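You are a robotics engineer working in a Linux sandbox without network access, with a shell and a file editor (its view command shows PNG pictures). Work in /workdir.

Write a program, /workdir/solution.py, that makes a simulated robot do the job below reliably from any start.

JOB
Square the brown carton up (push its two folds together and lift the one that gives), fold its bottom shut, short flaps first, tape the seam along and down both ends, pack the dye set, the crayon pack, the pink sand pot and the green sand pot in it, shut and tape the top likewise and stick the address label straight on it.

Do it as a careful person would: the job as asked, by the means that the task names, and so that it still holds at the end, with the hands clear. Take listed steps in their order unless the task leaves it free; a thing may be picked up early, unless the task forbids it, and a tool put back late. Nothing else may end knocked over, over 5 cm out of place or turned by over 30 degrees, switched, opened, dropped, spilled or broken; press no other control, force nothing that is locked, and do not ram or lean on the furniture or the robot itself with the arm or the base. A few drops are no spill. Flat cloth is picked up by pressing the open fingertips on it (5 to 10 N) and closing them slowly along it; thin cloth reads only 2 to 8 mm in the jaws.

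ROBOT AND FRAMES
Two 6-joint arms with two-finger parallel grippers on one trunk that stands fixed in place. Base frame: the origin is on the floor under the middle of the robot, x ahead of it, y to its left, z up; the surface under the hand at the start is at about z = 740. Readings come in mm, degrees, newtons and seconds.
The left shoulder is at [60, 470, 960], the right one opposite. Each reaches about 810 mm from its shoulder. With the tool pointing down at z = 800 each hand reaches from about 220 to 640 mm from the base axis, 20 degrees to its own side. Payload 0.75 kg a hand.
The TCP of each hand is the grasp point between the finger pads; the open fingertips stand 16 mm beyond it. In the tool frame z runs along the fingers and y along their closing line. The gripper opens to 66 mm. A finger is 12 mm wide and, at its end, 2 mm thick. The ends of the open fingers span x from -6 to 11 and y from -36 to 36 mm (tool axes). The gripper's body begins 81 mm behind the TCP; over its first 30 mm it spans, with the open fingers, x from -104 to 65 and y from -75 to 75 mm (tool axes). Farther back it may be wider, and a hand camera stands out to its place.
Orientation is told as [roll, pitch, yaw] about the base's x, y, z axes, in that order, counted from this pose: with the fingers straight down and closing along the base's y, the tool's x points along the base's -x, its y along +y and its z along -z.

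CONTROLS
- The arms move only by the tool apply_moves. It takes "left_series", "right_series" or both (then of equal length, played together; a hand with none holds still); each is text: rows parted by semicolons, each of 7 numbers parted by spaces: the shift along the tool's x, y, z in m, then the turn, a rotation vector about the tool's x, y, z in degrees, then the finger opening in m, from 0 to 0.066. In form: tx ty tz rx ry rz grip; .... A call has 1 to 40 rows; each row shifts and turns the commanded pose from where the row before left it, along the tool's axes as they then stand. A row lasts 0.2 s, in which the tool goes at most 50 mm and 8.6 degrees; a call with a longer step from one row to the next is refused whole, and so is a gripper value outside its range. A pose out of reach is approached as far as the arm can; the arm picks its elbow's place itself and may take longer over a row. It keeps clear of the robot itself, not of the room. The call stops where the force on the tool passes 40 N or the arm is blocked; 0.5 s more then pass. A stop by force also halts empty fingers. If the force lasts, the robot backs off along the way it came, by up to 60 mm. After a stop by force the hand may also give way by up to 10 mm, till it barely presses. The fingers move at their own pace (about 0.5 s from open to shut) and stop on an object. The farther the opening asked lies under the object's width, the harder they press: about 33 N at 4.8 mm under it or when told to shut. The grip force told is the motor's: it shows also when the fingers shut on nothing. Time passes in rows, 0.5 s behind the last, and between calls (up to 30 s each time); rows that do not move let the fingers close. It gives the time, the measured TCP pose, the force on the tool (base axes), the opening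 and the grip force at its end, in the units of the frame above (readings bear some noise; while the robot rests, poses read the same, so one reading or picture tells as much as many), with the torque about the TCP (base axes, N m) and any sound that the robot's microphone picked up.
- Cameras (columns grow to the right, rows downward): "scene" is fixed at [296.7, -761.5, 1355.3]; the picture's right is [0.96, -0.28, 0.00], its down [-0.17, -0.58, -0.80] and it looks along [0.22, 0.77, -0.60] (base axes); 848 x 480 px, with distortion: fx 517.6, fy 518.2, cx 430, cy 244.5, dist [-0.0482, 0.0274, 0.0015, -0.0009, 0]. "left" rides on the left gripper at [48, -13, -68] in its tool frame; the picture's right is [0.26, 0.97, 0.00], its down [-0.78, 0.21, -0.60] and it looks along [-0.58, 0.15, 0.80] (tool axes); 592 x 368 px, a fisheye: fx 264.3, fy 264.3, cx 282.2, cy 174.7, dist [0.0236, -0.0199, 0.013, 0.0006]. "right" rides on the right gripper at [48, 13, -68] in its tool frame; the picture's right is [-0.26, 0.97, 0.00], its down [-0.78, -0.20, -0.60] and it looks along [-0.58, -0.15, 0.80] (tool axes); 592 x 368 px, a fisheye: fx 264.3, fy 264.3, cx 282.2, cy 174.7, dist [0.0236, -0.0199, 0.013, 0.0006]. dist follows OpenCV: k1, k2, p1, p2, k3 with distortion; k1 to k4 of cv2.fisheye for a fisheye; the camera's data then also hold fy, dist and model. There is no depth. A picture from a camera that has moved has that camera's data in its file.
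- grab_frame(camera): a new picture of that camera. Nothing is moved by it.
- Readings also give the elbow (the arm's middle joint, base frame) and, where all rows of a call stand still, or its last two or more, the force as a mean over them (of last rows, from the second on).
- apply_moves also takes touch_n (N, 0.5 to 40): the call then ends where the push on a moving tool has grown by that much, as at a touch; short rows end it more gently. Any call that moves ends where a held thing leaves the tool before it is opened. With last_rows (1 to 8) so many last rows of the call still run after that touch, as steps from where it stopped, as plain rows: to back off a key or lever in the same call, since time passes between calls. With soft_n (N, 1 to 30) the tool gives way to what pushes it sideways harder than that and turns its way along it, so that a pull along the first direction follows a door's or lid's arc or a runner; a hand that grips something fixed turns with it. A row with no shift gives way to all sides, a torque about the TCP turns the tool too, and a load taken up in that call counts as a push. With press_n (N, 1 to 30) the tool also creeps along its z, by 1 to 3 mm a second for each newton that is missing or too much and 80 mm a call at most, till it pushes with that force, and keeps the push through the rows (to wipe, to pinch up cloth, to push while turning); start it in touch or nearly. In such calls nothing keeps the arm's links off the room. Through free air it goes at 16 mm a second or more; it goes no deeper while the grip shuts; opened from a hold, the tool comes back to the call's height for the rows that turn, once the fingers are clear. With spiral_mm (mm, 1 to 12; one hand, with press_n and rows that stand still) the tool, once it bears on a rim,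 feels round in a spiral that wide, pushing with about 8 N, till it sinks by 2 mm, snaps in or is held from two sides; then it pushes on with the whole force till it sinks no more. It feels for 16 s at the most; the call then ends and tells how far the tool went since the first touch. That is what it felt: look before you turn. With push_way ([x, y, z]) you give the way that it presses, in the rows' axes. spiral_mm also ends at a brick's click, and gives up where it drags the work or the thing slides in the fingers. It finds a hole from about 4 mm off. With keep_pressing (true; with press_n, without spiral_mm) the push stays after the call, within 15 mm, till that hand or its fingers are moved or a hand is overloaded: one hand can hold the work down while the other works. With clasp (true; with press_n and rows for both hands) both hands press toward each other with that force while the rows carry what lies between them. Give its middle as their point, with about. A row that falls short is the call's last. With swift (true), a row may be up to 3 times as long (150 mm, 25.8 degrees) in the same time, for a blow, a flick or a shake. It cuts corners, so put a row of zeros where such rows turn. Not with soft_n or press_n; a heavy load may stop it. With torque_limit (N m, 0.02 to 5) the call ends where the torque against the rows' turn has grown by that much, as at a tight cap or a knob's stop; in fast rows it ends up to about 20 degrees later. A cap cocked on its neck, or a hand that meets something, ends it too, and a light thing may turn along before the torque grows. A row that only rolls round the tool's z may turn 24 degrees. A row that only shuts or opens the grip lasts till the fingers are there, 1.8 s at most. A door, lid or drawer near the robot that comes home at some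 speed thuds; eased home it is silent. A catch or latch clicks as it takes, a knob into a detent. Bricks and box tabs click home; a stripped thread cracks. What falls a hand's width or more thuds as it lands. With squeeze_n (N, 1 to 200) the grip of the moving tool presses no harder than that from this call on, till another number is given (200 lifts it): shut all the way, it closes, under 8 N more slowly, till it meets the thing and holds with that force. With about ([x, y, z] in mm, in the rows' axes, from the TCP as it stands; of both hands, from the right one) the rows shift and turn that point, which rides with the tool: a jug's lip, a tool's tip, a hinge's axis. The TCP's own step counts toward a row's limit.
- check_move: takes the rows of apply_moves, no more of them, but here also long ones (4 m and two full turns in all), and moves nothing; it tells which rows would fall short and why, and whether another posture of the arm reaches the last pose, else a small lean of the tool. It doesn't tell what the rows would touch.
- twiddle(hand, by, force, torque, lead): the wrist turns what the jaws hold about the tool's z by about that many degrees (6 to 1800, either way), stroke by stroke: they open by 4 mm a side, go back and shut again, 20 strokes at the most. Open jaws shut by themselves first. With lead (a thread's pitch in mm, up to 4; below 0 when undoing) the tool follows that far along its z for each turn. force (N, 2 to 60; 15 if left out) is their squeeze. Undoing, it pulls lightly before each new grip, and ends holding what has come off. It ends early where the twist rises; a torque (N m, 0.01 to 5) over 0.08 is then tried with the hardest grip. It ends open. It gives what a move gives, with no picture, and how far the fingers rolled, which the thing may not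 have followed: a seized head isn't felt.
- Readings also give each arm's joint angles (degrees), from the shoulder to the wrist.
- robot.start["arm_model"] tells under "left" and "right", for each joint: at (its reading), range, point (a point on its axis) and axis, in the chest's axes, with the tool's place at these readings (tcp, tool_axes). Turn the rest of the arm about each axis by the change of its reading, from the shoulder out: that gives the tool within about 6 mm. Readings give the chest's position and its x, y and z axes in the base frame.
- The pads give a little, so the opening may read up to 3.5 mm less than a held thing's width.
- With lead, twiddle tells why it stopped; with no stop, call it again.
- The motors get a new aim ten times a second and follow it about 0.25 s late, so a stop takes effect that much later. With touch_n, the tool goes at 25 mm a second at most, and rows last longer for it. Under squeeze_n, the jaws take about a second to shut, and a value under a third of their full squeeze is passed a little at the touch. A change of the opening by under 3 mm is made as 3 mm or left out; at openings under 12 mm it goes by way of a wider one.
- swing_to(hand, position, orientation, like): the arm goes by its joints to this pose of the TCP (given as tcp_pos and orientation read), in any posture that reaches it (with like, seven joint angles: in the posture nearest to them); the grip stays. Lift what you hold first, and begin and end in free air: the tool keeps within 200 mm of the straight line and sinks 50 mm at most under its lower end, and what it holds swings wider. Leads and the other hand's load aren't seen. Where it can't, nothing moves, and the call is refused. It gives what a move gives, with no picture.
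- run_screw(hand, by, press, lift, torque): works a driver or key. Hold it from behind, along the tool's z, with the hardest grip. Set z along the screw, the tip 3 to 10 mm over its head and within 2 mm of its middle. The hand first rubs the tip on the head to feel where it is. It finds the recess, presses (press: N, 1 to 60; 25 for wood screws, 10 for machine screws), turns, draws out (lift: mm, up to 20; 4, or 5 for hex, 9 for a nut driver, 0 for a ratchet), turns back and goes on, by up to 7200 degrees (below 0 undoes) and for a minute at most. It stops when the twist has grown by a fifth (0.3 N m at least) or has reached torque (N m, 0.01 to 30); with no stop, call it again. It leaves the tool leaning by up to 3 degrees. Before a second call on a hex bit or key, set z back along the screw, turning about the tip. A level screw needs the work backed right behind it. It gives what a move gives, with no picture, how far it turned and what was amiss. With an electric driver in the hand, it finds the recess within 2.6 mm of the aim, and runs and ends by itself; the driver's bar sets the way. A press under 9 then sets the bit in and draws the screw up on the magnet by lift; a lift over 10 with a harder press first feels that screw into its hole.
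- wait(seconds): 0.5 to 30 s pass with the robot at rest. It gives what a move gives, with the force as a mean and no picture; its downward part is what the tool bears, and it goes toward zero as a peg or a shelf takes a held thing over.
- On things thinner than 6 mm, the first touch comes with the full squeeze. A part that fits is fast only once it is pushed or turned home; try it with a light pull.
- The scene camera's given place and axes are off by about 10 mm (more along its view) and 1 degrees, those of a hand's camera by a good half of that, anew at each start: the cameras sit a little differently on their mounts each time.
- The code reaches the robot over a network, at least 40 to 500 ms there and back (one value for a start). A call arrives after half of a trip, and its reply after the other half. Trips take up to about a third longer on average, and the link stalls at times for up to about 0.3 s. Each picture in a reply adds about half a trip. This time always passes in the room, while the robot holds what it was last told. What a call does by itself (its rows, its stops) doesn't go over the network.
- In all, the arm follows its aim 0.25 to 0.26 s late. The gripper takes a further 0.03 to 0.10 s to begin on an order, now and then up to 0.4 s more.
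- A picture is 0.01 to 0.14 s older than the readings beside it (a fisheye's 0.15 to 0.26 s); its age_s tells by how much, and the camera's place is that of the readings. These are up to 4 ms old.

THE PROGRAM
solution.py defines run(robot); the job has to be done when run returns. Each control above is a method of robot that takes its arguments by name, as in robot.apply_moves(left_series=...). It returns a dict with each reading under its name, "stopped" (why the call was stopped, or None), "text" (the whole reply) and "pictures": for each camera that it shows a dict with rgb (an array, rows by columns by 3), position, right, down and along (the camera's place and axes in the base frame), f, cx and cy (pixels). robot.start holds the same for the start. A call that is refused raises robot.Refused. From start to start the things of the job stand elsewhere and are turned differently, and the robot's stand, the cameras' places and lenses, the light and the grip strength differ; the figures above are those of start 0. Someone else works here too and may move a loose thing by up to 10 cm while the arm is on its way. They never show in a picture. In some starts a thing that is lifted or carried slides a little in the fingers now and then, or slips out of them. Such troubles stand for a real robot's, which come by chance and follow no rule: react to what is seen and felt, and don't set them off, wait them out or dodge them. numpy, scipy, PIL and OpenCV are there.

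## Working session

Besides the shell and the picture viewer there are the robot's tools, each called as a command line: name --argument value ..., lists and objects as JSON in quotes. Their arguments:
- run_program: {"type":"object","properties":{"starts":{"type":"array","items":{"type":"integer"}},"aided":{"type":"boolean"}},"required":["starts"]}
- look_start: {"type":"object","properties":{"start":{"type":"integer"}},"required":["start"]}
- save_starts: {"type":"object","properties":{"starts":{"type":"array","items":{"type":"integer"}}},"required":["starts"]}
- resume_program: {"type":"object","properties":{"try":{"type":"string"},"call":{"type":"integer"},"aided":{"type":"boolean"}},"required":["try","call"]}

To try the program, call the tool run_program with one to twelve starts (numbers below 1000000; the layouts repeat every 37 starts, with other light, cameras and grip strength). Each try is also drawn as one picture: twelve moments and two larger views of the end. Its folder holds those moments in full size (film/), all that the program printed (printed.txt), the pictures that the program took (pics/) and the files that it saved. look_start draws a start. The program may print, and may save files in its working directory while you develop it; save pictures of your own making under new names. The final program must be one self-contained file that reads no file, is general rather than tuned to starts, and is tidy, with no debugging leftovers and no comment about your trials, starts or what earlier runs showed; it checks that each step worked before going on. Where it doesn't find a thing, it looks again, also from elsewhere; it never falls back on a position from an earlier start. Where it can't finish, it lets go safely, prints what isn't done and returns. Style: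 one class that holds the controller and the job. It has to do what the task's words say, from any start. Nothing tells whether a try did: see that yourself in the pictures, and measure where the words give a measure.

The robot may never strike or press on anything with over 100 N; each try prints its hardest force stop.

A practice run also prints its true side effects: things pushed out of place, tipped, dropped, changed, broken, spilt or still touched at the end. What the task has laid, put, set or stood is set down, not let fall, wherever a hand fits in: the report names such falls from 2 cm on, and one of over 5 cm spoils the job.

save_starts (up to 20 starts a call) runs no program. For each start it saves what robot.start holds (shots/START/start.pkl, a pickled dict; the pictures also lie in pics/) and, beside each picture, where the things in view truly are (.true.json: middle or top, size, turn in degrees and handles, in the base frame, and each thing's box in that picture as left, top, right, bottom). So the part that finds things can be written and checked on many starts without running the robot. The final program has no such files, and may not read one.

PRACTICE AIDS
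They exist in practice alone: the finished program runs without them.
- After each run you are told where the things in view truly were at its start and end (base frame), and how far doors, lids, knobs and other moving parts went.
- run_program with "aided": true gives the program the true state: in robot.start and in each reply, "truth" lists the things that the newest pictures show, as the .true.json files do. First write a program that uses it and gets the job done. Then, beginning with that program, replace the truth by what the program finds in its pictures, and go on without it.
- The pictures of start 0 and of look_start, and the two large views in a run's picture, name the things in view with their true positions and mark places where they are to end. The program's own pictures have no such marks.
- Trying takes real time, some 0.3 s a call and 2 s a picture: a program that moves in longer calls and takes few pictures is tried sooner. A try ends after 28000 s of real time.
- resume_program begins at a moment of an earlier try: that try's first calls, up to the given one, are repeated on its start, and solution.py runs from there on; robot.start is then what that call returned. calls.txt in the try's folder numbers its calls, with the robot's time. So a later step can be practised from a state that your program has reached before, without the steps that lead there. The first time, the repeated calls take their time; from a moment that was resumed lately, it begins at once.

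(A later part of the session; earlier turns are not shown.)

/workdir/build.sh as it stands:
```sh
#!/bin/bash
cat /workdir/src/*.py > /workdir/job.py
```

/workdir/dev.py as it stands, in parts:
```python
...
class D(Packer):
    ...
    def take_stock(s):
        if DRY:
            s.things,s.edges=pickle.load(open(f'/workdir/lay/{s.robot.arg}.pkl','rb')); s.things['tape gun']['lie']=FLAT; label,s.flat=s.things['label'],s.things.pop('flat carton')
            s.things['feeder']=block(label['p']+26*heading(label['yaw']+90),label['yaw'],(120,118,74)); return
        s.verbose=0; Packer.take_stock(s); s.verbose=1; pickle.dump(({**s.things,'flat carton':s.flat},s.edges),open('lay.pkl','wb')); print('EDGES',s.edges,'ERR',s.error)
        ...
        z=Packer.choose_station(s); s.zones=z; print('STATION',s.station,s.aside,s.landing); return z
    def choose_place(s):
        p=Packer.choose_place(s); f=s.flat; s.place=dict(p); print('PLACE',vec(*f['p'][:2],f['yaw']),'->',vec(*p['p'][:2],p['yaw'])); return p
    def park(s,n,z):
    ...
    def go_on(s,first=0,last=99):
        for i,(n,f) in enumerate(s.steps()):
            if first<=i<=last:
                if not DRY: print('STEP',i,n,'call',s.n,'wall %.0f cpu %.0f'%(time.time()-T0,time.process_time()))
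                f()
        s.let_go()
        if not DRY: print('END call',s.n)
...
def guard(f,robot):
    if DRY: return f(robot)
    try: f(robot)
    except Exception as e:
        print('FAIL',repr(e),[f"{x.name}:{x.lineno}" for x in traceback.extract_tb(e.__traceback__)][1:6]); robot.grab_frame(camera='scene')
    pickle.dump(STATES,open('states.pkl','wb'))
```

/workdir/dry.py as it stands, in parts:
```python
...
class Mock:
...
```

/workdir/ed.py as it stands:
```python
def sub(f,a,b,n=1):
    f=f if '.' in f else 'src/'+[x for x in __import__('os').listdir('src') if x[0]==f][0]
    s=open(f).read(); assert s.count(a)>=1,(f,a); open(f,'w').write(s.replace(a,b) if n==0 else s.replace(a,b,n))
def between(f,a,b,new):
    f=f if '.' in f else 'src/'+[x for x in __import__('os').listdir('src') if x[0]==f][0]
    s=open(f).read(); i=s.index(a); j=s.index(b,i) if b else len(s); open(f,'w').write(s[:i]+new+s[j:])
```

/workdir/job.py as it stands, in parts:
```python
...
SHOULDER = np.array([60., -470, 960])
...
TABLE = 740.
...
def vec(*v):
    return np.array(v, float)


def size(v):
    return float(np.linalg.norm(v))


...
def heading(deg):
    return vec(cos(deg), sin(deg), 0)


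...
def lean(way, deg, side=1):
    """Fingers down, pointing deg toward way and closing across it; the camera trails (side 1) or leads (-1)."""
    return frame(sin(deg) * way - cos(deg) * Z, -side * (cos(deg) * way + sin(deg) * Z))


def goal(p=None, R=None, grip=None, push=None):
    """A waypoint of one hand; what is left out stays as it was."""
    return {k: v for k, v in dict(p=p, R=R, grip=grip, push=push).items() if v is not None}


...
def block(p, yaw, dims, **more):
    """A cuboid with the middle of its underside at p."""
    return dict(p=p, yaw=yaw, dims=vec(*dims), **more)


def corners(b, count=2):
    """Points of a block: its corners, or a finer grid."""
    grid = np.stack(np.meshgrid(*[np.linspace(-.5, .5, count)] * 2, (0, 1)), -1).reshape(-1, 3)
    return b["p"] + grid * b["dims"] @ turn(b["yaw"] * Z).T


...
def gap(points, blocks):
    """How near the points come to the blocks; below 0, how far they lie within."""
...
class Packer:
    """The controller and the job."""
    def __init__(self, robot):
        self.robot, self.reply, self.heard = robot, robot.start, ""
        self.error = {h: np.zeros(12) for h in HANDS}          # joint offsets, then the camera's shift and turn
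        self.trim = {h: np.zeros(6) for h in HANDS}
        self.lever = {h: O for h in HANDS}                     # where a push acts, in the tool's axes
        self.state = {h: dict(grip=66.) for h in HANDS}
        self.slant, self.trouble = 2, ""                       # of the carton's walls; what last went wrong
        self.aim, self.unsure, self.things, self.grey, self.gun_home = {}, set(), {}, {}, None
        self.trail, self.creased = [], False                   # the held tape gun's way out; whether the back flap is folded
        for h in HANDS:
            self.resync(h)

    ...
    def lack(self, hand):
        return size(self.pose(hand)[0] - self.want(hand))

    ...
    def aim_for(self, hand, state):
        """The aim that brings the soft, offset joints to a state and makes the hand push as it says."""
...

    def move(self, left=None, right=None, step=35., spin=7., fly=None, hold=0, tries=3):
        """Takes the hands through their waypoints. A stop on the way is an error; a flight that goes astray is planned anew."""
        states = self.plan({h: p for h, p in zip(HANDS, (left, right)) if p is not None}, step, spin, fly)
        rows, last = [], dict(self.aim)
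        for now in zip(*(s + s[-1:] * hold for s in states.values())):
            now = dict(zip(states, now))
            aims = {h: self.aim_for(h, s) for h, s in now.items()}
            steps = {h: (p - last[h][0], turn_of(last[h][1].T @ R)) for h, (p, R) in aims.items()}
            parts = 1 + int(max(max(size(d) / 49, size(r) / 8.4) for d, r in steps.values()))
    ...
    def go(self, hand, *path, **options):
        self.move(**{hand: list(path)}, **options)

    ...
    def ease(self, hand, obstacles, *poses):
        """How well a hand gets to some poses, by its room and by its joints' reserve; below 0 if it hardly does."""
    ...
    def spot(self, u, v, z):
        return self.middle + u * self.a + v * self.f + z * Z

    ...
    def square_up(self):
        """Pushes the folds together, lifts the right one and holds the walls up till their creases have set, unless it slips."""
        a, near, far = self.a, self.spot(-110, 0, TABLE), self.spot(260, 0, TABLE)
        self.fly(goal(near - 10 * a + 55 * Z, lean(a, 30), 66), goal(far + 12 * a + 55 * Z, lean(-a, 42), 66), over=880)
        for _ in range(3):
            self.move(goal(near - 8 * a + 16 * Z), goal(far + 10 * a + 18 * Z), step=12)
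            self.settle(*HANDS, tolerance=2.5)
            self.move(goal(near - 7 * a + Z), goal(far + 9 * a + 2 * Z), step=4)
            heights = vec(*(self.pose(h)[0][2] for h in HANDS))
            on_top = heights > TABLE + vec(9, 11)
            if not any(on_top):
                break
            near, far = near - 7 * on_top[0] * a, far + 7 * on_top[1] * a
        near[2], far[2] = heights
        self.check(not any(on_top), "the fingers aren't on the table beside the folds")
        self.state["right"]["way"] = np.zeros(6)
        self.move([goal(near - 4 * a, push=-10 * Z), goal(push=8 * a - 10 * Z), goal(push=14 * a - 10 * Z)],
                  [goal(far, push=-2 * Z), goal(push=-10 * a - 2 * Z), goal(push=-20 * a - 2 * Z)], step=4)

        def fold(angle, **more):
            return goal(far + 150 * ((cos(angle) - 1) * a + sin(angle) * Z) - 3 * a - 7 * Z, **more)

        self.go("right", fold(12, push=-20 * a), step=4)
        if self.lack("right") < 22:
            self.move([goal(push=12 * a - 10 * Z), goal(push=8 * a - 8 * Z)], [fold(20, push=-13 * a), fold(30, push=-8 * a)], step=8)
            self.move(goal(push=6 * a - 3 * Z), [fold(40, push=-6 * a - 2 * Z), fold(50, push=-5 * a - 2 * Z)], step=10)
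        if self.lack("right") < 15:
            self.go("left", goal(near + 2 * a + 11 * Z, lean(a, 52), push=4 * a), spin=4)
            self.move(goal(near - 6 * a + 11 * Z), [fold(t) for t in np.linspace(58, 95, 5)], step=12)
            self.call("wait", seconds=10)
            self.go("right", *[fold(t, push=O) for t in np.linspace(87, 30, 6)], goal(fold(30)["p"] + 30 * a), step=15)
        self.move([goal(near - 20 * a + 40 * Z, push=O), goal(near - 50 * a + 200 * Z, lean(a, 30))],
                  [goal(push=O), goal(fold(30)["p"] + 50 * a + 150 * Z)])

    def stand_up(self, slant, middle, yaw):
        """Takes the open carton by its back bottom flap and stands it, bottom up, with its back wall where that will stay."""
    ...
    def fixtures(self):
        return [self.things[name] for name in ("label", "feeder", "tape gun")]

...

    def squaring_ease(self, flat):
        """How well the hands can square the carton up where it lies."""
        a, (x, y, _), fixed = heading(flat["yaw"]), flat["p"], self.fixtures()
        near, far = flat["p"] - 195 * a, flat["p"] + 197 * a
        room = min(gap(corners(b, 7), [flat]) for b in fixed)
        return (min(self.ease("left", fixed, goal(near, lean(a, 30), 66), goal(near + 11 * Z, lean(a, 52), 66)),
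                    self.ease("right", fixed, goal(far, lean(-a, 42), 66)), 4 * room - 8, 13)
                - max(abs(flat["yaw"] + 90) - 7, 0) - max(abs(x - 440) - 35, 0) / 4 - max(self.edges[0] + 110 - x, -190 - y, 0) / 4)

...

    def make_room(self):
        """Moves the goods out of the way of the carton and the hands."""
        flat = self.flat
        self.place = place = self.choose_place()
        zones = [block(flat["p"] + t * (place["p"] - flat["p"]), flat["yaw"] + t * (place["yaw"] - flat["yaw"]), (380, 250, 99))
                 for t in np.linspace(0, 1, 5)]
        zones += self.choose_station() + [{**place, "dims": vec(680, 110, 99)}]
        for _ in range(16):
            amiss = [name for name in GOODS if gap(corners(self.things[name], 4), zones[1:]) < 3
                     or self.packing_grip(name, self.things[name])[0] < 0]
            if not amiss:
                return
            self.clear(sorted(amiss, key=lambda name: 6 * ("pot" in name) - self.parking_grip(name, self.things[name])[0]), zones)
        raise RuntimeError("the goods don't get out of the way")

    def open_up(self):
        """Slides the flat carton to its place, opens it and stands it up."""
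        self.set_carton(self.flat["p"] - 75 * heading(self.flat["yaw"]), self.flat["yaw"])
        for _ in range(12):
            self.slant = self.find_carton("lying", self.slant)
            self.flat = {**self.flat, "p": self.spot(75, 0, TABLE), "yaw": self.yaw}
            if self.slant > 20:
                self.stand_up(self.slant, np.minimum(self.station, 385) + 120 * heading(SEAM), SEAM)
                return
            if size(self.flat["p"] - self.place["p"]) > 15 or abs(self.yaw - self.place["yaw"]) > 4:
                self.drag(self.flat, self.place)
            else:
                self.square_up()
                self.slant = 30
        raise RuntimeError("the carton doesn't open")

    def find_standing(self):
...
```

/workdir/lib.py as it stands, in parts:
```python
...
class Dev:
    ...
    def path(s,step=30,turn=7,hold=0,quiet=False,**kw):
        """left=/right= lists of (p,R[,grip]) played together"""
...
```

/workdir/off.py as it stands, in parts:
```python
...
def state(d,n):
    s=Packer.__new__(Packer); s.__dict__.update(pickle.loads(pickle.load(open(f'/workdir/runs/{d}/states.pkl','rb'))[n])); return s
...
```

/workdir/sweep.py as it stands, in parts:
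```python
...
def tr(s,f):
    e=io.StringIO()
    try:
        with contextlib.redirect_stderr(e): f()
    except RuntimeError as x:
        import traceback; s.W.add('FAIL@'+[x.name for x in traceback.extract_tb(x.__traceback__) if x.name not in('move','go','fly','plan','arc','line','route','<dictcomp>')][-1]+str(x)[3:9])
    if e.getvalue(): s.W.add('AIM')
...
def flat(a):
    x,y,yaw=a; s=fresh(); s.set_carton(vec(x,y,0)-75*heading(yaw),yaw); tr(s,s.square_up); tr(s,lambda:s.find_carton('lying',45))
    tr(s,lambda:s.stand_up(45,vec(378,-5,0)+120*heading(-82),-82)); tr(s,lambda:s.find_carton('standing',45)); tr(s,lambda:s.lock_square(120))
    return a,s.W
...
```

```bash
cd /workdir; export OMP_NUM_THREADS=1; python3 - <<'E'
from ed import *
sub('g','''creases have set, unless it slips."""
        a, near''','''creases have set. Tells if it gave."""
        a, near''')
sub('g','''        self.state["right"]["way"] = np.zeros(6)
        self.move([goal(near - 4''','''        self.state["right"]["way"] = np.zeros(6)
        force = min(self.utmost("right", -a), 25)
        self.move([goal(near - 4''')
sub('g','goal(push=-20 * a - 2 * Z)], step=4)','goal(push=-force * a - 2 * Z)], step=4)')
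sub('g','fold(12, push=-20 * a)','fold(12, push=-force * a)')
sub('g','''        if self.lack("right") < 15:
            self.go("left", goal(near + 2''','''        gave = self.lack("right") < 15
        if gave:
            self.go("left", goal(near + 2''')
sub('g','''goal(fold(30)["p"] + 50 * a + 150 * Z)])
''','''goal(fold(30)["p"] + 50 * a + 150 * Z)])
        return gave
''')
sub('d','''    def move(self, left''','''    def utmost(self, hand, way):
        """How hard a hand can push that way from where it is before its aim leads so far that the arm counts as blocked."""
        idle, pushing = (self.aim_for(hand, {**self.state[hand], "push": push})[0] for push in (O, way))
        return 55 / size(pushing - idle)

    def move(self, left''')
between('j','    def squaring_ease','    def make_room','''    def squaring_ease(self, flat, obstacles):
        """How well the hands can square the carton up where it lies. The stiffer it proves, the more a short lever counts."""
        a, (x, y, _) = heading(flat["yaw"]), flat["p"]
        near, far = flat["p"] - 195 * a, flat["p"] + 197 * a
        room = min(gap(corners(b, 7), [flat]) for b in obstacles)
        lever = (flat["p"] - SHOULDER) @ heading(flat["yaw"] + 90)
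        return (min(self.ease("left", obstacles, goal(near, lean(a, 30), 66), goal(near + 11 * Z, lean(a, 52), 66)),
                    self.ease("right", obstacles, goal(far, lean(-a, 42), 66)), 4 * room - 8, 13)
                - max(abs(flat["yaw"] + 90) - 7, 0) - max(abs(x - 440) - 35, 0) / 4 - max(self.edges[0] + 110 - x, -190 - y, 0) / 4
                - self.stiffness * max(lever - 340, 0) / 8)

    def choose_place(self, obstacles):
        """Where the carton is squared up."""
        found = [(self.squaring_ease(self.flat, obstacles), -1, self.flat)]
        for x, y, yaw in product(range(380, 481, 20), range(-240, -39, 20), (-97, -90, -83)):
            place = block(vec(x, y, TABLE), yaw, self.flat["dims"])
            cost = size(place["p"] - self.flat["p"]) / 60 + abs(yaw + 90) / 7 + abs(x - 440) / 40 + 3
            found.append((self.squaring_ease(place, obstacles) - cost, len(found), place))
        return max(found)[2]

''')
sub('j','self.place = place = self.choose_place()','self.place = place = self.choose_place(self.fixtures())')
sub('j','''            else:
                self.square_up()
                self.slant = 30
''','''            elif self.square_up():
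                self.slant = 30
            else:
                self.place = self.choose_place(list(self.things.values()))
                self.slant, self.stiffness = 30, self.stiffness + 1
''')
sub('c','''        self.aim, self.unsure''','''        self.stiffness = 0                                     # how often the flat carton has stayed shut
        self.aim, self.unsure''')
sub('dev.py','''    def choose_place(s):
        p=Packer.choose_place(s);''','''    def choose_place(s,o):
        p=Packer.choose_place(s,o);''')
E
bash build.sh; diff job.py final_091_plus_order.py | wc -l; grep -n "choose_place\|squaring_ease" *.py | grep -v "^job\|^final" | cut -c1-120; sed -n '/def find_carton/,/^    def /p' src/f_find.py
```

```text
74
dev.py:87:    def choose_place(s,o):
dev.py:88:        p=Packer.choose_place(s,o); f=s.flat; s.place=dict(p); print('PLACE',vec(*f['p'][:2],f['yaw']),'->',ve
    def find_carton(self, form, angle=0, hands=HANDS):
        """Corrects the carton's place. Gives the angle of its walls or of its long flaps."""
        def shape(x, y, yaw, angle):
            return [vec(x, y, TABLE) + part @ turn(yaw * Z).T for part in carton_parts(form, angle)]

        points, views = np.vstack(shape(*self.middle[:2], self.yaw, angle)), []
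        for aside in (-50, 20):
            views += self.look_at(vec(*points.mean(0)[:2], points[:, 2].max() - 70), aside, hands)
            (x, y, yaw, angle), share, _ = self.fit(views, "brown", shape, (*self.middle[:2], self.yaw, angle), (2, 2, 1, 2))
            if share > .7 and len(views) > 1:
                break
        self.check(share > .6, "the carton isn't where and as it should be")
        self.set_carton(vec(x, y), yaw)
        return angle

    def table_edges(self, views):
```

```bash
cd /workdir; export OMP_NUM_THREADS=1; cat > t7.py <<'E'
import sys,os; sys.path.insert(0,'/workdir')
from sweep import *
def one(i):
    s=D(Mock(str(i))); s.W=set(); o=io.StringIO(); s.take_stock(); out=[]
    with contextlib.redirect_stdout(o):
        s.make_room(); s.flat=dict(s.place)
        for k in range(4):
            s.stiffness=k; s.place=s.choose_place(list(s.things.values())); s.flat=dict(s.place); p=s.place
            out.append('%.0f,%.0f,%.0f L%.0f'%(*p['p'][:2],p['yaw'],(p['p']-SHOULDER)@heading(p['yaw']+90)))
        s.W=set(); tr(s,lambda:s.go_on(2,2))
    return f'{i} '+' | '.join(out)+' '+'; '.join(sorted(s.W))
if __name__=='__main__':
    for o in Pool(2).map(one,range(37)): print(o)
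E
DRY=1 timeout 560 python3 t7.py; cat > solution.py <<'E'
import sys; sys.path.insert(0,'/workdir')
from dev import *
def go(r):
    s=D(r,('092_start261',116)); s.flat={**s.flat,'p':s.spot(75,0,TABLE),'yaw':s.yaw}; s.go_on(2,2)
def run(robot): guard(go,robot)
E
```

```text
0 440,-140,-90 L380 | 440,-140,-97 L337 | 440,-140,-97 L337 | 440,-140,-97 L337 
1 440,-120,-90 L380 | 440,-120,-90 L380 | 400,-120,-90 L340 | 400,-120,-90 L340 right DECK@stand_up
2 440,-180,-83 L413 | 400,-180,-90 L340 | 400,-180,-90 L340 | 400,-180,-90 L340 right DECK@stand_up
3 420,-180,-90 L360 | 420,-180,-90 L360 | 420,-180,-90 L360 | 400,-180,-90 L340 right DECK@stand_up
4 380,-180,-83 L353 | 380,-180,-83 L353 | 380,-180,-83 L353 | 380,-180,-83 L353 right DECK@stand_up
5 440,-100,-90 L380 | 440,-100,-97 L332 | 440,-100,-97 L332 | 440,-100,-97 L332 
6 440,-140,-90 L380 | 440,-140,-97 L337 | 440,-140,-97 L337 | 440,-140,-97 L337 
7 400,-60,-90 L340 | 400,-60,-90 L340 | 400,-60,-90 L340 | 400,-60,-90 L340 right DECK@stand_up
8 440,-140,-83 L417 | 400,-140,-90 L340 | 400,-140,-90 L340 | 400,-140,-90 L340 right DECK@stand_up
9 440,-80,-90 L380 | 440,-80,-97 L330 | 440,-80,-97 L330 | 440,-80,-97 L330 
10 380,-180,-83 L353 | 380,-180,-83 L353 | 380,-180,-83 L353 | 380,-180,-83 L353 right DECK@stand_up
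11 420,-200,-83 L390 | 420,-200,-83 L390 | 380,-200,-90 L320 | 380,-200,-90 L320 right DECK@stand_up
12 420,-180,-83 L393 | 420,-180,-83 L393 | 380,-180,-90 L320 | 380,-180,-90 L320 right DECK@stand_up
13 400,-160,-90 L340 | 400,-160,-90 L340 | 400,-160,-90 L340 | 400,-160,-90 L340 right DECK@stand_up
14 440,-180,-90 L380 | 440,-180,-97 L342 | 440,-180,-97 L342 | 440,-180,-97 L342 
15 440,-40,-90 L380 | 420,-40,-97 L305 | 420,-40,-97 L305 | 420,-40,-97 L305 
16 380,-80,-83 L365 | 380,-80,-83 L365 | 380,-80,-83 L365 | 380,-80,-83 L365 right DECK@stand_up
17 440,-140,-90 L380 | 420,-140,-97 L317 | 420,-140,-97 L317 | 420,-140,-97 L317 
18 420,-180,-83 L393 | 420,-180,-83 L393 | 380,-180,-90 L320 | 380,-180,-90 L320 right DECK@stand_up
19 440,-180,-90 L380 | 440,-180,-90 L380 | 420,-120,-97 L315 | 420,-120,-97 L315 
20 440,-120,-90 L380 | 420,-120,-97 L315 | 420,-120,-97 L315 | 420,-120,-97 L315 
21 440,-180,-90 L380 | 440,-180,-97 L342 | 440,-180,-97 L342 | 440,-180,-97 L342 
22 420,-140,-90 L360 | 420,-140,-90 L360 | 420,-140,-90 L360 | 400,-140,-90 L340 right DECK@stand_up
23 420,-140,-83 L398 | 400,-140,-90 L340 | 400,-140,-90 L340 | 400,-140,-90 L340 right DECK@stand_up
24 400,-180,-83 L373 | 400,-180,-83 L373 | 400,-180,-83 L373 | 400,-180,-83 L373 
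25 400,-180,-83 L373 | 400,-180,-83 L373 | 400,-200,-90 L340 | 400,-200,-90 L340 right DECK@stand_up
26 440,-180,-90 L380 | 420,-180,-97 L322 | 420,-180,-97 L322 | 420,-180,-97 L322 
27 440,-140,-90 L380 | 440,-140,-90 L380 | 420,-100,-97 L312 | 420,-100,-97 L312 
28 420,-140,-83 L398 | 400,-140,-90 L340 | 400,-140,-90 L340 | 400,-140,-90 L340 right DECK@stand_up
29 420,-80,-83 L405 | 400,-80,-90 L340 | 400,-80,-90 L340 | 400,-80,-90 L340 right DECK@stand_up
30 420,-180,-90 L360 | 420,-180,-90 L360 | 420,-180,-97 L322 | 420,-180,-97 L322 
31 440,-140,-90 L380 | 440,-140,-97 L337 | 440,-140,-97 L337 | 440,-140,-97 L337 
32 420,-140,-90 L360 | 420,-140,-90 L360 | 420,-140,-97 L317 | 420,-140,-97 L317 
33 420,-180,-83 L393 | 400,-180,-90 L340 | 400,-180,-90 L340 | 400,-180,-90 L340 right DECK@stand_up
34 440,-140,-90 L380 | 440,-140,-97 L337 | 440,-140,-97 L337 | 440,-140,-97 L337 
35 420,-140,-83 L398 | 420,-140,-83 L398 | 380,-140,-90 L320 | 380,-140,-90 L320 right DECK@stand_up
36 420,-140,-83 L398 | 400,-140,-90 L340 | 400,-140,-90 L340 | 400,-140,-90 L340 right DECK@stand_up
```

resume_program --try "092_start261" --call 116 --aided true

```text
start 261: the program ran to its end; ended at 458 s after 80 calls; force stops 0; side effects: none; picture: runs/097_start261/film.png
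truly, at the start (base frame, mm): brown carton middle [455.0, -197.0, 742.0], turned -110.0 degrees; dye set middle [570.0, -16.0, 756.0], turned 3.0 degrees; brown carton inside top [415.0, -183.0, 818.0], turned -110.0 degrees; crayon pack middle [441.0, 72.0, 751.0], turned 169.0 degrees; sand pot middle [358.0, 229.0, 759.0], turned -61.0 degrees; sand pot middle [319.0, 110.0, 759.0], turned -34.0 degrees; address label middle [555.0, 90.0, 815.0], turned -90.0 degrees; brown carton back bottom flap middle [324.0, -309.0, 751.0], turned to 0.0 degrees (shut 90.0, open 0.0); brown carton front bottom flap middle [374.0, -168.0, 742.0], turned to 0.0 degrees (shut 90.0, open 0.0); brown carton left bottom flap middle [389.0, -136.0, 748.0], turned to 0.0 degrees (shut 90.0, open 0.0); brown carton back wall middle [405.0, -338.0, 751.0], turned to 178.0 degrees (shut 90.0, open 0.0); brown carton left wall middle [467.0, -164.0, 748.0], turned to 2.0 degrees (shut 90.0, open 0.0); brown carton right bottom flap middle [315.0, -344.0, 744.0], turned to -0.0 degrees (shut 90.0, open 0.0); brown carton right wall middle [393.0, -371.0, 744.0], turned to 2.0 degrees (shut 90.0, open 0.0); brown carton back top flap middle [486.0, -367.0, 751.0], turned to 0.0 degrees (shut 90.0, open 0.0); brown carton front top flap middle [536.0, -226.0, 742.0], turned to 0.0 degrees (shut 90.0, open 0.0)
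truly, at the end (base frame, mm): brown carton middle [302.0, -91.0, 864.0], turned -78.0 degrees; dye set middle [626.0, 242.0, 756.0], turned 158.0 degrees; brown carton inside top [377.0, -75.0, 906.0], turned -78.0 degrees; crayon pack middle [485.0, 260.0, 751.0], turned 154.0 degrees; sand pot middle [546.0, 339.0, 759.0], turned 81.0 degrees; address label middle [555.0, 90.0, 815.0], turned -90.0 degrees; brown carton right bottom flap middle [398.0, -218.0, 946.0], turned to -0.0 degrees (shut 90.0, open 0.0); brown carton right wall middle [399.0, -218.0, 864.0], turned to 63.7 degrees (shut 90.0, open 0.0); brown carton back bottom flap middle [454.0, -127.0, 950.0], turned to -4.0 degrees (shut 90.0, open 0.0); brown carton back wall middle [451.0, -127.0, 864.0], turned to 116.3 degrees (shut 90.0, open 0.0); brown carton right top flap middle [399.0, -218.0, 782.0], turned to 1.1 degrees (shut 90.0, open 0.0); brown carton front bottom flap middle [302.0, -91.0, 950.0], turned to 0.0 degrees (shut 90.0, open 0.0); brown carton back top flap middle [451.0, -127.0, 778.0], turned to 0.5 degrees (shut 90.0, open 0.0); brown carton left bottom flap middle [354.0, 0.0, 946.0], turned to 1.5 degrees (shut 90.0, open 0.0); brown carton front top flap middle [303.0, -91.0, 778.0], turned to 1.0 degrees (shut 90.0, open 0.0); red tape gun middle [444.0, -596.0, 769.0], turned 10.0 degrees
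truly, parts that move: brown carton back bottom flap turns from 90 (shut) to 0 (open) degrees: 0 at the start, -13.5 to 0.4 on the way, -4 at the end; brown carton front bottom flap turns from 90 (shut) to 0 (open) degrees: 0 at the start, 0 to 0.2 on the way, 0 at the end; brown carton left bottom flap turns from 90 (shut) to 0 (open) degrees: 0 at the start, 0 to 1.9 on the way, 1.5 at the end; brown carton back wall turns from 90 (shut) to 0 (open) degrees: 178 at the start, 75.8 to 178 on the way, 116.3 at the end; brown carton left wall turns from 90 (shut) to 0 (open) degrees: 2 at the start, 2 to 104.2 on the way, 63.7 at the end; brown carton right bottom flap turns from 90 (shut) to 0 (open) degrees: -0 at the start, -0.1 to 0.1 on the way, -0 at the end; brown carton right wall turns from 90 (shut) to 0 (open) degrees: 2 at the start, 2 to 104.2 on the way, 63.7 at the end; brown carton back top flap turns from 90 (shut) to 0 (open) degrees: 0 at the start, 0 to 0.5 on the way, 0.5 at the end
```

```bash
cd /workdir; grep -E "square_up:8(1[6-9]|[2-4])|TROUBLE|FAIL|PLACE|CARTON" runs/097_start261/log.txt | cut -c1-150 | awk '!/square_up:81[0-9]/' | head -50; grep -n "square_up" job.py | head
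```

```text
   CARTON lying guess [ 430.9 -105.6  -83. ] seen [ 438.9 -104.6  -85.     3. ] err [ 2.9 -3.6 -2. ] share 0.88 445,-176,746 y-83 t0 
[123|281] square_up:820 l 429,14,756 e 0,1,0 g66 F5 r 463,-373,758 e 1,0,0 g66 F4  
[124|283] square_up:822 l 430,12,746 e 2,0,5 g66 F17 r 464,-373,748 e 2,-1,6 g66 F19  
[125|286] square_up:832 l 428,11,747 e -1,2,1 g66 F16 r 459,-358,748 e -2,5,1 g66 F19   | 444,-170,746 y-85 t0 
[126|288] square_up:838 r 459,-357,773 e -2,1,1 g66 F21   | 445,-170,758 y-85 t4 
[127|291] square_up:840 l 429,11,748 e 0,2,2 g66 F11 r 462,-350,816 e 2,-10,0 g66 F14   | 443,-166,780 y-85 t11 
[128|294] square_up:841 l 430,13,748 e 1,4,2 g66 F13 r 466,-337,857 e 9,-30,1 g66 F17   | 442,-160,800 y-86 t17 
[129|296] square_up:848 l 424,55,947 e -1,0,2 g66 F4 r 464,-390,966 e -0,1,0 g66 F4   | 428,-146,784 y-101 t0 
PLACE [ 445.4 -179.3  -85. ] -> [ 440. -180.  -83.]
   CARTON lying guess [ 438.9 -104.6  -85. ] seen [ 406.9  -65.1 -101.     4. ] err [-2.1 -4.1  0. ] share 0.86 395,-135,746 y-101 t0 
   CARTON lying guess [ 430.9 -105.6  -83. ] seen [ 438.4 -101.1  -84.8    3. ] err [ 1.4 -3.1 -1.8] share 0.88 446,-172,746 y-83 t0 
[145|330] square_up:820 l 428,17,757 e 0,1,1 g66 F7 r 462,-369,758 e -1,1,-0 g66 F5  
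[146|332] square_up:822 l 429,15,746 e 2,-0,5 g66 F15 r 464,-368,748 e 1,1,6 g66 F21  
[147|335] square_up:832 l 428,16,746 e 0,4,-1 g66 F15 r 459,-354,749 e -3,6,1 g66 F20   | 444,-167,747 y-84 t0 
[148|338] square_up:838 r 460,-352,773 e -2,1,1 g66 F20   | 444,-166,758 y-84 t4 
[149|340] square_up:840 l 429,16,747 e 1,4,1 g66 F8 r 461,-346,816 e 1,-9,-0 g66 F14   | 442,-162,780 y-85 t11 
[150|342] square_up:841 l 430,16,749 e 2,3,3 g66 F13 r 467,-333,857 e 10,-29,1 g66 F17   | 442,-155,800 y-85 t17 
[151|345] square_up:848 l 423,58,950 e -1,-0,4 g66 F4 r 464,-387,966 e -0,-1,0 g66 F4   | 428,-144,784 y-101 t0 
PLACE [ 445.2 -175.7  -84.8] -> [ 400. -180.  -90.]
   CARTON lying guess [ 438.4 -101.1  -84.8] seen [ 401.4  -67.1 -101.     6. ] err [-6.6 -3.1  0. ] share 0.86 394,-138,746 y-101 t0 
   CARTON lying guess [ 400. -105.  -90.] seen [ 413.5 -101.   -91.     3.5] err [-0.5 -5.   0. ] share 0.88 413,-171,746 y-91 t0 
[167|378] square_up:820 l 415,17,757 e -0,0,1 g66 F6 r 409,-370,758 e 0,1,-0 g66 F4  
[168|380] square_up:822 l 416,15,746 e 1,-1,5 g66 F13 r 409,-368,747 e 1,2,5 g66 F23  
[169|383] square_up:832 l 415,15,747 e -1,2,1 g66 F20 r 407,-356,749 e -2,5,2 g66 F23   | 414,-168,747 y-91 t0 
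[170|386] square_up:838 r 408,-351,775 e -1,4,4 g66 F23   | 416,-165,760 y-91 t0 lw13
[171|388] square_up:840 l 417,16,748 e 2,3,2 g66 F8 r 408,-337,817 e -1,1,1 g66 F8   | 417,-158,781 y-91 t0 lw30
[172|390] square_up:841 l 418,15,749 e 2,2,3 g66 F7 r 412,-305,857 e 2,-1,2 g66 F6   | 418,-142,801 y-90 t0 lw50
[173|393] square_up:844 l 415,7,759 e -0,-0,2 g66 F4   | 418,-142,802 y-91 t0 lw51
[174|397] square_up:845 l 413,12,762 e -3,-3,5 g66 F5 r 408,-186,892 e -3,9,3 g66 F6   | 412,-88,816 y-91 t0 lw103
[175|408] square_up:846   | 412,-88,816 y-91 t0 lw104
[176|412] square_up:847 r 409,-367,816 e 1,1,1 g66 F5   | 413,-148,804 y-90 t0 lw53
[177|414] square_up:848 l 416,59,949 e -0,0,3 g66 F2 r 408,-386,965 e -1,2,-0 g66 F4  
   CARTON lying guess [ 413.5 -101.   -91. ] seen [ 410.5 -107.5  -90.    53. ] err [-2.5 -4.5  0. ] share 0.89 413,-148,804 y-90 t0 lw53
   CARTON standing guess [ 366.7 -138.8  -82. ] seen [ 374.2 -145.8  -78.5   61. ] err [-1.7 -2.9 -0.5] share 0.88 376,-109,864 y-78 t90 bbf-4 lw64
815:    def square_up(self):
1649:            elif self.square_up():
```

```bash
cd /workdir; export OMP_NUM_THREADS=1; python3 - <<'E'
from ed import *
sub('g','''goal(fold(30)["p"] + 30 * a), step=15)
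''','''goal(fold(30)["p"] + 30 * a), step=15)
        else:
            self.go("right", fold(12), step=12)
''')
E
bash build.sh; sed -n 815,853p job.py; python3 -m pyflakes job.py 2>&1 | head; awk 'length>140' job.py | wc -l; DRY=1 JIT=1 timeout 500 python3 plan.py 9 23 25 27 28 30 32 2>&1 | cut -c1-260; cp job.py solution.py; rm -rf src_098; cp -r src src_098
```

```text
    def square_up(self):
        """Pushes the folds together, lifts the right one and holds the walls up till their creases have set. Tells if it gave."""
        a, near, far = self.a, self.spot(-110, 0, TABLE), self.spot(260, 0, TABLE)
        self.fly(goal(near - 10 * a + 55 * Z, lean(a, 30), 66), goal(far + 12 * a + 55 * Z, lean(-a, 42), 66), over=880)
        for _ in range(3):
            self.move(goal(near - 8 * a + 16 * Z), goal(far + 10 * a + 18 * Z), step=12)
            self.settle(*HANDS, tolerance=2.5)
            self.move(goal(near - 7 * a + Z), goal(far + 9 * a + 2 * Z), step=4)
            heights = vec(*(self.pose(h)[0][2] for h in HANDS))
            on_top = heights > TABLE + vec(9, 11)
            if not any(on_top):
                break
            near, far = near - 7 * on_top[0] * a, far + 7 * on_top[1] * a
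        near[2], far[2] = heights
        self.check(not any(on_top), "the fingers aren't on the table beside the folds")
        self.state["right"]["way"] = np.zeros(6)
        force = min(self.utmost("right", -a), 25)
        self.move([goal(near - 4 * a, push=-10 * Z), goal(push=8 * a - 10 * Z), goal(push=14 * a - 10 * Z)],
                  [goal(far, push=-2 * Z), goal(push=-10 * a - 2 * Z), goal(push=-force * a - 2 * Z)], step=4)

        def fold(angle, **more):
            return goal(far + 150 * ((cos(angle) - 1) * a + sin(angle) * Z) - 3 * a - 7 * Z, **more)

        self.go("right", fold(12, push=-force * a), step=4)
        if self.lack("right") < 22:
            self.move([goal(push=12 * a - 10 * Z), goal(push=8 * a - 8 * Z)], [fold(20, push=-13 * a), fold(30, push=-8 * a)], step=8)
            self.move(goal(push=6 * a - 3 * Z), [fold(40, push=-6 * a - 2 * Z), fold(50, push=-5 * a - 2 * Z)], step=10)
        gave = self.lack("right") < 15
        if gave:
            self.go("left", goal(near + 2 * a + 11 * Z, lean(a, 52), push=4 * a), spin=4)
            self.move(goal(near - 6 * a + 11 * Z), [fold(t) for t in np.linspace(58, 95, 5)], step=12)
            self.call("wait", seconds=10)
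            self.go("right", *[fold(t, push=O) for t in np.linspace(87, 30, 6)], goal(fold(30)["p"] + 30 * a), step=15)
        else:
            self.go("right", fold(12), step=12)
        self.move([goal(near - 20 * a + 40 * Z, push=O), goal(near - 50 * a + 200 * Z, lean(a, 30))],
                  [goal(push=O), goal(fold(30)["p"] + 50 * a + 150 * Z)])
        return gave

python3.13: No module named pyflakes
9
23 PLACE [ 410.  -203.5  -89. ] -> [ 420. -140.  -83.] STATION [370. -10.   0.] 20 -20 PLACE [ 422.6 -137.3  -81.9] -> [ 422.6 -137.3  -81.9] parks 4 39s GUN LOW 10@tape_half; GUN LOW 15@put_gun; GUN LOW 20@put_gun; GUN LOW 20@tape_half; GUN LOW 5@dab; GUN LOW
25 PLACE [ 474. -288.  -56.] -> [ 400. -180.  -83.] STATION [350. -50.   0.] 50 -50 PLACE [ 399.  -175.3  -84.2] -> [ 399.  -175.3  -84.2] parks 4 39s GUN LOW 10@tape_half; GUN LOW 20@put_gun; GUN LOW 20@tape_half; GUN LOW 5@dab; GUN LOW 5@tape_half; HN 0@swee
27 PLACE [ 437.  -258.   -87.5] -> [ 440. -140.  -90.] STATION [380. -10.   0.] 30 -30 PLACE [ 438.1 -139.1  -90.4] -> [ 438.1 -139.1  -90.4] parks 3 37s GUN LOW 10@tape_half; GUN LOW 20@tape_half; GUN LOW 5@dab; GUN LOW 5@tape_half; HN 0@sweep
28 PLACE [ 391.  -216.5  -84.5] -> [ 420. -140.  -83.] STATION [380. -10.   0.] 30 -30 PLACE [ 422.6 -137.3  -81.9] -> [ 422.6 -137.3  -81.9] parks 4 39s GUN LOW 10@tape_half; GUN LOW 15@put_gun; GUN LOW 20@put_gun; GUN LOW 20@tape_half; GUN LOW 5@dab; GUN LOW
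30 PLACE [ 477.5 -311.   -84.5] -> [ 420. -180.  -90.] STATION [380. -10.   0.] 30 -30 PLACE [ 423.1 -176.7  -89.8] -> [ 423.1 -176.7  -89.8] parks 3 33s GUN LOW 10@tape_half; GUN LOW 15@put_gun; GUN LOW 20@put_gun; GUN LOW 20@tape_half; GUN LOW 5@dab; GUN LOW
32 PLACE [ 395.  -179.   -94.5] -> [ 420. -140.  -90.] STATION [380. -10.   0.] 30 -30 PLACE [ 422.6 -137.5  -88.9] -> [ 422.6 -137.5  -88.9] parks 4 38s GUN LOW 10@tape_half; GUN LOW 15@put_gun; GUN LOW 20@put_gun; GUN LOW 20@tape_half; GUN LOW 5@dab; GUN LOW
```

```bash
cd /workdir; cmp job.py solution.py && echo same; ls -d src_098; ls runs | tail -3; awk 'length>140{print FILENAME": "FNR": "length}' job.py; python3 -c "import ast;ast.parse(open('solution.py').read());print('ok')"
```

```text
same
src_098
095_start261
096_start261
097_start261
job.py: 630: 141
job.py: 927: 146
job.py: 1086: 146
job.py: 1201: 145
job.py: 1248: 142
job.py: 1293: 145
job.py: 1391: 156
job.py: 1394: 142
job.py: 1449: 150
ok
```

run_program --starts '[311,312,313,315,316,318,319,321,323,324,326,298]'

```text
start 311: the program ran to its end; ended at 1357 s after 602 calls; force stops 0; side effects: none; picture: runs/098_start311/film.png
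truly, at the start (base frame, mm): brown carton middle [460.0, -25.0, 742.0], turned -90.0 degrees; dye set middle [365.0, 175.0, 756.0], turned -86.0 degrees; brown carton inside top [418.0, -25.0, 818.0], turned -90.0 degrees; crayon pack middle [475.0, 206.0, 751.0], turned 64.0 degrees; sand pot middle [401.0, 333.0, 759.0], turned -64.0 degrees; sand pot middle [492.0, 332.0, 759.0], turned 77.0 degrees; address label middle [605.0, 240.0, 815.0], turned -90.0 degrees; brown carton front bottom flap middle [374.0, -25.0, 742.0], turned to 0.0 degrees (shut 90.0, open 0.0); brown carton left bottom flap middle [378.0, 10.0, 748.0], turned to 0.0 degrees (shut 90.0, open 0.0); brown carton back bottom flap middle [374.0, -175.0, 751.0], turned to 0.0 degrees (shut 90.0, open 0.0); brown carton left wall middle [460.0, 10.0, 748.0], turned to 2.0 degrees (shut 90.0, open 0.0); brown carton back wall middle [460.0, -175.0, 751.0], turned to 178.0 degrees (shut 90.0, open 0.0); brown carton left top flap middle [542.0, 10.0, 748.0], turned to 0.0 degrees (shut 90.0, open 0.0); brown carton front top flap middle [546.0, -25.0, 742.0], turned to 0.0 degrees (shut 90.0, open 0.0); brown carton back top flap middle [546.0, -175.0, 751.0], turned to 0.0 degrees (shut 90.0, open 0.0); label feeder middle [631.0, 240.0, 777.0], turned -90.0 degrees
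truly, at the end (base frame, mm): brown carton middle [453.0, 10.0, 790.0], turned -77.0 degrees; address label middle [353.0, -14.0, 840.0], turned -166.0 degrees; red tape gun middle [497.0, -449.0, 769.0], turned 10.0 degrees; brown carton right top flap middle [394.0, -82.0, 832.0], turned to 93.8 degrees (shut 90.0, open 0.0); brown carton right wall middle [404.0, -119.0, 790.0], turned to 87.5 degrees (shut 90.0, open 0.0); brown carton left wall middle [353.0, 99.0, 790.0], turned to 87.5 degrees (shut 90.0, open 0.0); brown carton left top flap middle [363.0, 62.0, 834.0], turned to 90.0 degrees (shut 90.0, open 0.0); label feeder middle [631.0, 240.0, 777.0], turned -90.0 degrees; brown carton back top flap middle [342.0, -22.0, 838.0], turned to 90.3 degrees (shut 90.0, open 0.0); brown carton right bottom flap middle [394.0, -82.0, 745.0], turned to 89.7 degrees (shut 90.0, open 0.0); brown carton front top flap middle [415.0, 2.0, 838.0], turned to 90.3 degrees (shut 90.0, open 0.0); brown carton back wall middle [304.0, -31.0, 790.0], turned to 92.5 degrees (shut 90.0, open 0.0)
truly, parts that move: brown carton front bottom flap turns from 90 (shut) to 0 (open) degrees: 0 at the start, -1.8 to 90.4 on the way, 90 at the end; brown carton left bottom flap turns from 90 (shut) to 0 (open) degrees: 0 at the start, 0 to 148.5 on the way, 89.7 at the end; brown carton back bottom flap turns from 90 (shut) to 0 (open) degrees: 0 at the start, -8 to 90.4 on the way, 90 at the end; brown carton left wall turns from 90 (shut) to 0 (open) degrees: 2 at the start, 2 to 103.5 on the way, 87.5 at the end; brown carton back wall turns from 90 (shut) to 0 (open) degrees: 178 at the start, 76.5 to 178 on the way, 92.5 at the end; brown carton left top flap turns from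 90 (shut) to 0 (open) degrees: 0 at the start, -1.1 to 147.5 on the way, 90 at the end; brown carton front top flap turns from 90 (shut) to 0 (open) degrees: 0 at the start, -0.8 to 90.4 on the way, 90.3 at the end; brown carton back top flap turns from 90 (shut) to 0 (open) degrees: 0 at the start, -2.4 to 90.4 on the way, 90.3 at the end
That didn't work: the walls don't come square
The carton is packed, taped and labelled.

start 312: the program ran to its end; ended at 1197 s after 552 calls; force stops 0; side effects: none; picture: runs/098_start312/film.png
truly, at the start (base frame, mm): brown carton middle [390.0, -117.0, 742.0], turned -94.0 degrees; dye set middle [353.0, 132.0, 756.0], turned -60.0 degrees; brown carton inside top [348.0, -113.0, 818.0], turned -94.0 degrees; crayon pack middle [440.0, 62.0, 751.0], turned 90.0 degrees; sand pot middle [288.0, 337.0, 759.0], turned 20.0 degrees; sand pot middle [488.0, 221.0, 759.0], turned -30.0 degrees; address label middle [568.0, 104.0, 815.0], turned -106.0 degrees; brown carton left bottom flap middle [311.0, -75.0, 748.0], turned to 0.0 degrees (shut 90.0, open 0.0); brown carton front bottom flap middle [304.0, -110.0, 742.0], turned to 0.0 degrees (shut 90.0, open 0.0); brown carton left wall middle [393.0, -82.0, 748.0], turned to 2.0 degrees (shut 90.0, open 0.0); brown carton back bottom flap middle [293.0, -260.0, 751.0], turned to 0.0 degrees (shut 90.0, open 0.0); brown carton back wall middle [379.0, -266.0, 751.0], turned to 178.0 degrees (shut 90.0, open 0.0); brown carton left top flap middle [475.0, -88.0, 748.0], turned to 0.0 degrees (shut 90.0, open 0.0); brown carton front top flap middle [476.0, -123.0, 742.0], turned to 0.0 degrees (shut 90.0, open 0.0); brown carton right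 bottom flap middle [294.0, -295.0, 744.0], turned to -0.0 degrees (shut 90.0, open 0.0); brown carton right wall middle [376.0, -301.0, 744.0], turned to 2.0 degrees (shut 90.0, open 0.0)
truly, at the end (base frame, mm): brown carton middle [446.0, 11.0, 790.0], turned -78.0 degrees; dye set middle [355.0, -34.0, 762.0], turned -170.0 degrees; address label middle [335.0, -16.0, 840.0], turned -166.0 degrees; red tape gun middle [434.0, -493.0, 769.0], turned 12.0 degrees; brown carton right wall middle [394.0, -117.0, 790.0], turned to 87.4 degrees (shut 90.0, open 0.0); brown carton right top flap middle [385.0, -80.0, 832.0], turned to 93.9 degrees (shut 90.0, open 0.0); brown carton left top flap middle [358.0, 65.0, 834.0], turned to 90.7 degrees (shut 90.0, open 0.0); brown carton left wall middle [349.0, 102.0, 790.0], turned to 87.4 degrees (shut 90.0, open 0.0); brown carton back top flap middle [335.0, -19.0, 838.0], turned to 90.4 degrees (shut 90.0, open 0.0); brown carton front top flap middle [409.0, 3.0, 838.0], turned to 90.3 degrees (shut 90.0, open 0.0); label feeder middle [593.0, 97.0, 777.0], turned -106.0 degrees; brown carton back wall middle [297.0, -27.0, 790.0], turned to 92.6 degrees (shut 90.0, open 0.0); leaflet middle [790.0, -261.0, 873.0], turned -92.0 degrees
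truly, parts that move: brown carton left bottom flap turns from 90 (shut) to 0 (open) degrees: 0 at the start, 0 to 156.8 on the way, 89.7 at the end; brown carton front bottom flap turns from 90 (shut) to 0 (open) degrees: 0 at the start, -1.5 to 90.5 on the way, 90 at the end; brown carton left wall turns from 90 (shut) to 0 (open) degrees: 2 at the start, 2 to 100.2 on the way, 87.4 at the end; brown carton back bottom flap turns from 90 (shut) to 0 (open) degrees: 0 at the start, -9.6 to 90.4 on the way, 90 at the end; brown carton back wall turns from 90 (shut) to 0 (open) degrees: 178 at the start, 79.8 to 178 on the way, 92.6 at the end; brown carton left top flap turns from 90 (shut) to 0 (open) degrees: 0 at the start, -1.9 to 147.4 on the way, 90.7 at the end; brown carton front top flap turns from 90 (shut) to 0 (open) degrees: 0 at the start, -0.8 to 90.3 on the way, 90.3 at the end; brown carton right bottom flap turns from 90 (shut) to 0 (open) degrees: -0 at the start, -0 to 152.2 on the way, 89.7 at the end
The carton is packed, taped and labelled.

start 313: the program ran to its end; ended at 1400 s after 602 calls; force stops 0; side effects: none; picture: runs/098_start313/film.png
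truly, at the start (base frame, mm): brown carton middle [371.0, -139.0, 742.0], turned -82.0 degrees; dye set middle [325.0, 73.0, 756.0], turned -79.0 degrees; brown carton inside top [330.0, -145.0, 818.0], turned -82.0 degrees; crayon pack middle [455.0, 64.0, 751.0], turned -84.0 degrees; sand pot middle [365.0, 223.0, 759.0], turned 62.0 degrees; sand pot middle [585.0, -105.0, 759.0], turned 117.0 degrees; address label middle [517.0, 253.0, 815.0], turned -114.0 degrees; brown carton back wall middle [391.0, -288.0, 751.0], turned to 178.0 degrees (shut 90.0, open 0.0); brown carton left wall middle [367.0, -104.0, 748.0], turned to 2.0 degrees (shut 90.0, open 0.0); brown carton back bottom flap middle [305.0, -299.0, 751.0], turned to 0.0 degrees (shut 90.0, open 0.0); brown carton front bottom flap middle [286.0, -151.0, 742.0], turned to 0.0 degrees (shut 90.0, open 0.0); brown carton left bottom flap middle [285.0, -115.0, 748.0], turned to 0.0 degrees (shut 90.0, open 0.0); brown carton back top flap middle [477.0, -277.0, 751.0], turned to 0.0 degrees (shut 90.0, open 0.0); brown carton front top flap middle [457.0, -128.0, 742.0], turned to 0.0 degrees (shut 90.0, open 0.0); brown carton left top flap middle [448.0, -94.0, 748.0], turned to 0.0 degrees (shut 90.0, open 0.0); label feeder middle [541.0, 243.0, 777.0], turned -114.0 degrees
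truly, at the end (base frame, mm): brown carton middle [446.0, 10.0, 790.0], turned -79.0 degrees; address label middle [342.0, -23.0, 840.0], turned -169.0 degrees; label feeder middle [540.0, 243.0, 777.0], turned -114.0 degrees; brown carton right top flap middle [384.0, -81.0, 832.0], turned to 93.8 degrees (shut 90.0, open 0.0); brown carton right wall middle [393.0, -118.0, 790.0], turned to 87.5 degrees (shut 90.0, open 0.0); brown carton left top flap middle [358.0, 64.0, 834.0], turned to 90.6 degrees (shut 90.0, open 0.0); brown carton left wall middle [349.0, 101.0, 790.0], turned to 87.5 degrees (shut 90.0, open 0.0); red tape gun middle [443.0, -543.0, 769.0], turned 11.0 degrees; brown carton back top flap middle [334.0, -19.0, 838.0], turned to 90.4 degrees (shut 90.0, open 0.0); brown carton right bottom flap middle [384.0, -81.0, 746.0], turned to 90.0 degrees (shut 90.0, open 0.0); brown carton front top flap middle [408.0, 2.0, 838.0], turned to 90.3 degrees (shut 90.0, open 0.0); brown carton back wall middle [296.0, -27.0, 790.0], turned to 92.5 degrees (shut 90.0, open 0.0)
truly, parts that move: brown carton back wall turns from 90 (shut) to 0 (open) degrees: 178 at the start, 75.5 to 178 on the way, 92.5 at the end; brown carton left wall turns from 90 (shut) to 0 (open) degrees: 2 at the start, 2 to 104.5 on the way, 87.5 at the end; brown carton back bottom flap turns from 90 (shut) to 0 (open) degrees: 0 at the start, -13.2 to 90.4 on the way, 90 at the end; brown carton front bottom flap turns from 90 (shut) to 0 (open) degrees: 0 at the start, -1.5 to 90.4 on the way, 90 at the end; brown carton left bottom flap turns from 90 (shut) to 0 (open) degrees: 0 at the start, 0 to 148.3 on the way, 89.7 at the end; brown carton back top flap turns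 from 90 (shut) to 0 (open) degrees: 0 at the start, -1.4 to 90.4 on the way, 90.4 at the end; brown carton front top flap turns from 90 (shut) to 0 (open) degrees: 0 at the start, -1.3 to 90.4 on the way, 90.3 at the end; brown carton left top flap turns from 90 (shut) to 0 (open) degrees: 0 at the start, -1.3 to 147.5 on the way, 90.6 at the end
That didn't work: the tape gun has slid in the fingers
The carton is packed, taped and labelled.

start 315: the program ran to its end; ended at 1333 s after 611 calls; force stops 1, the hardest at 40 N; side effects: none; picture: runs/098_start315/film.png
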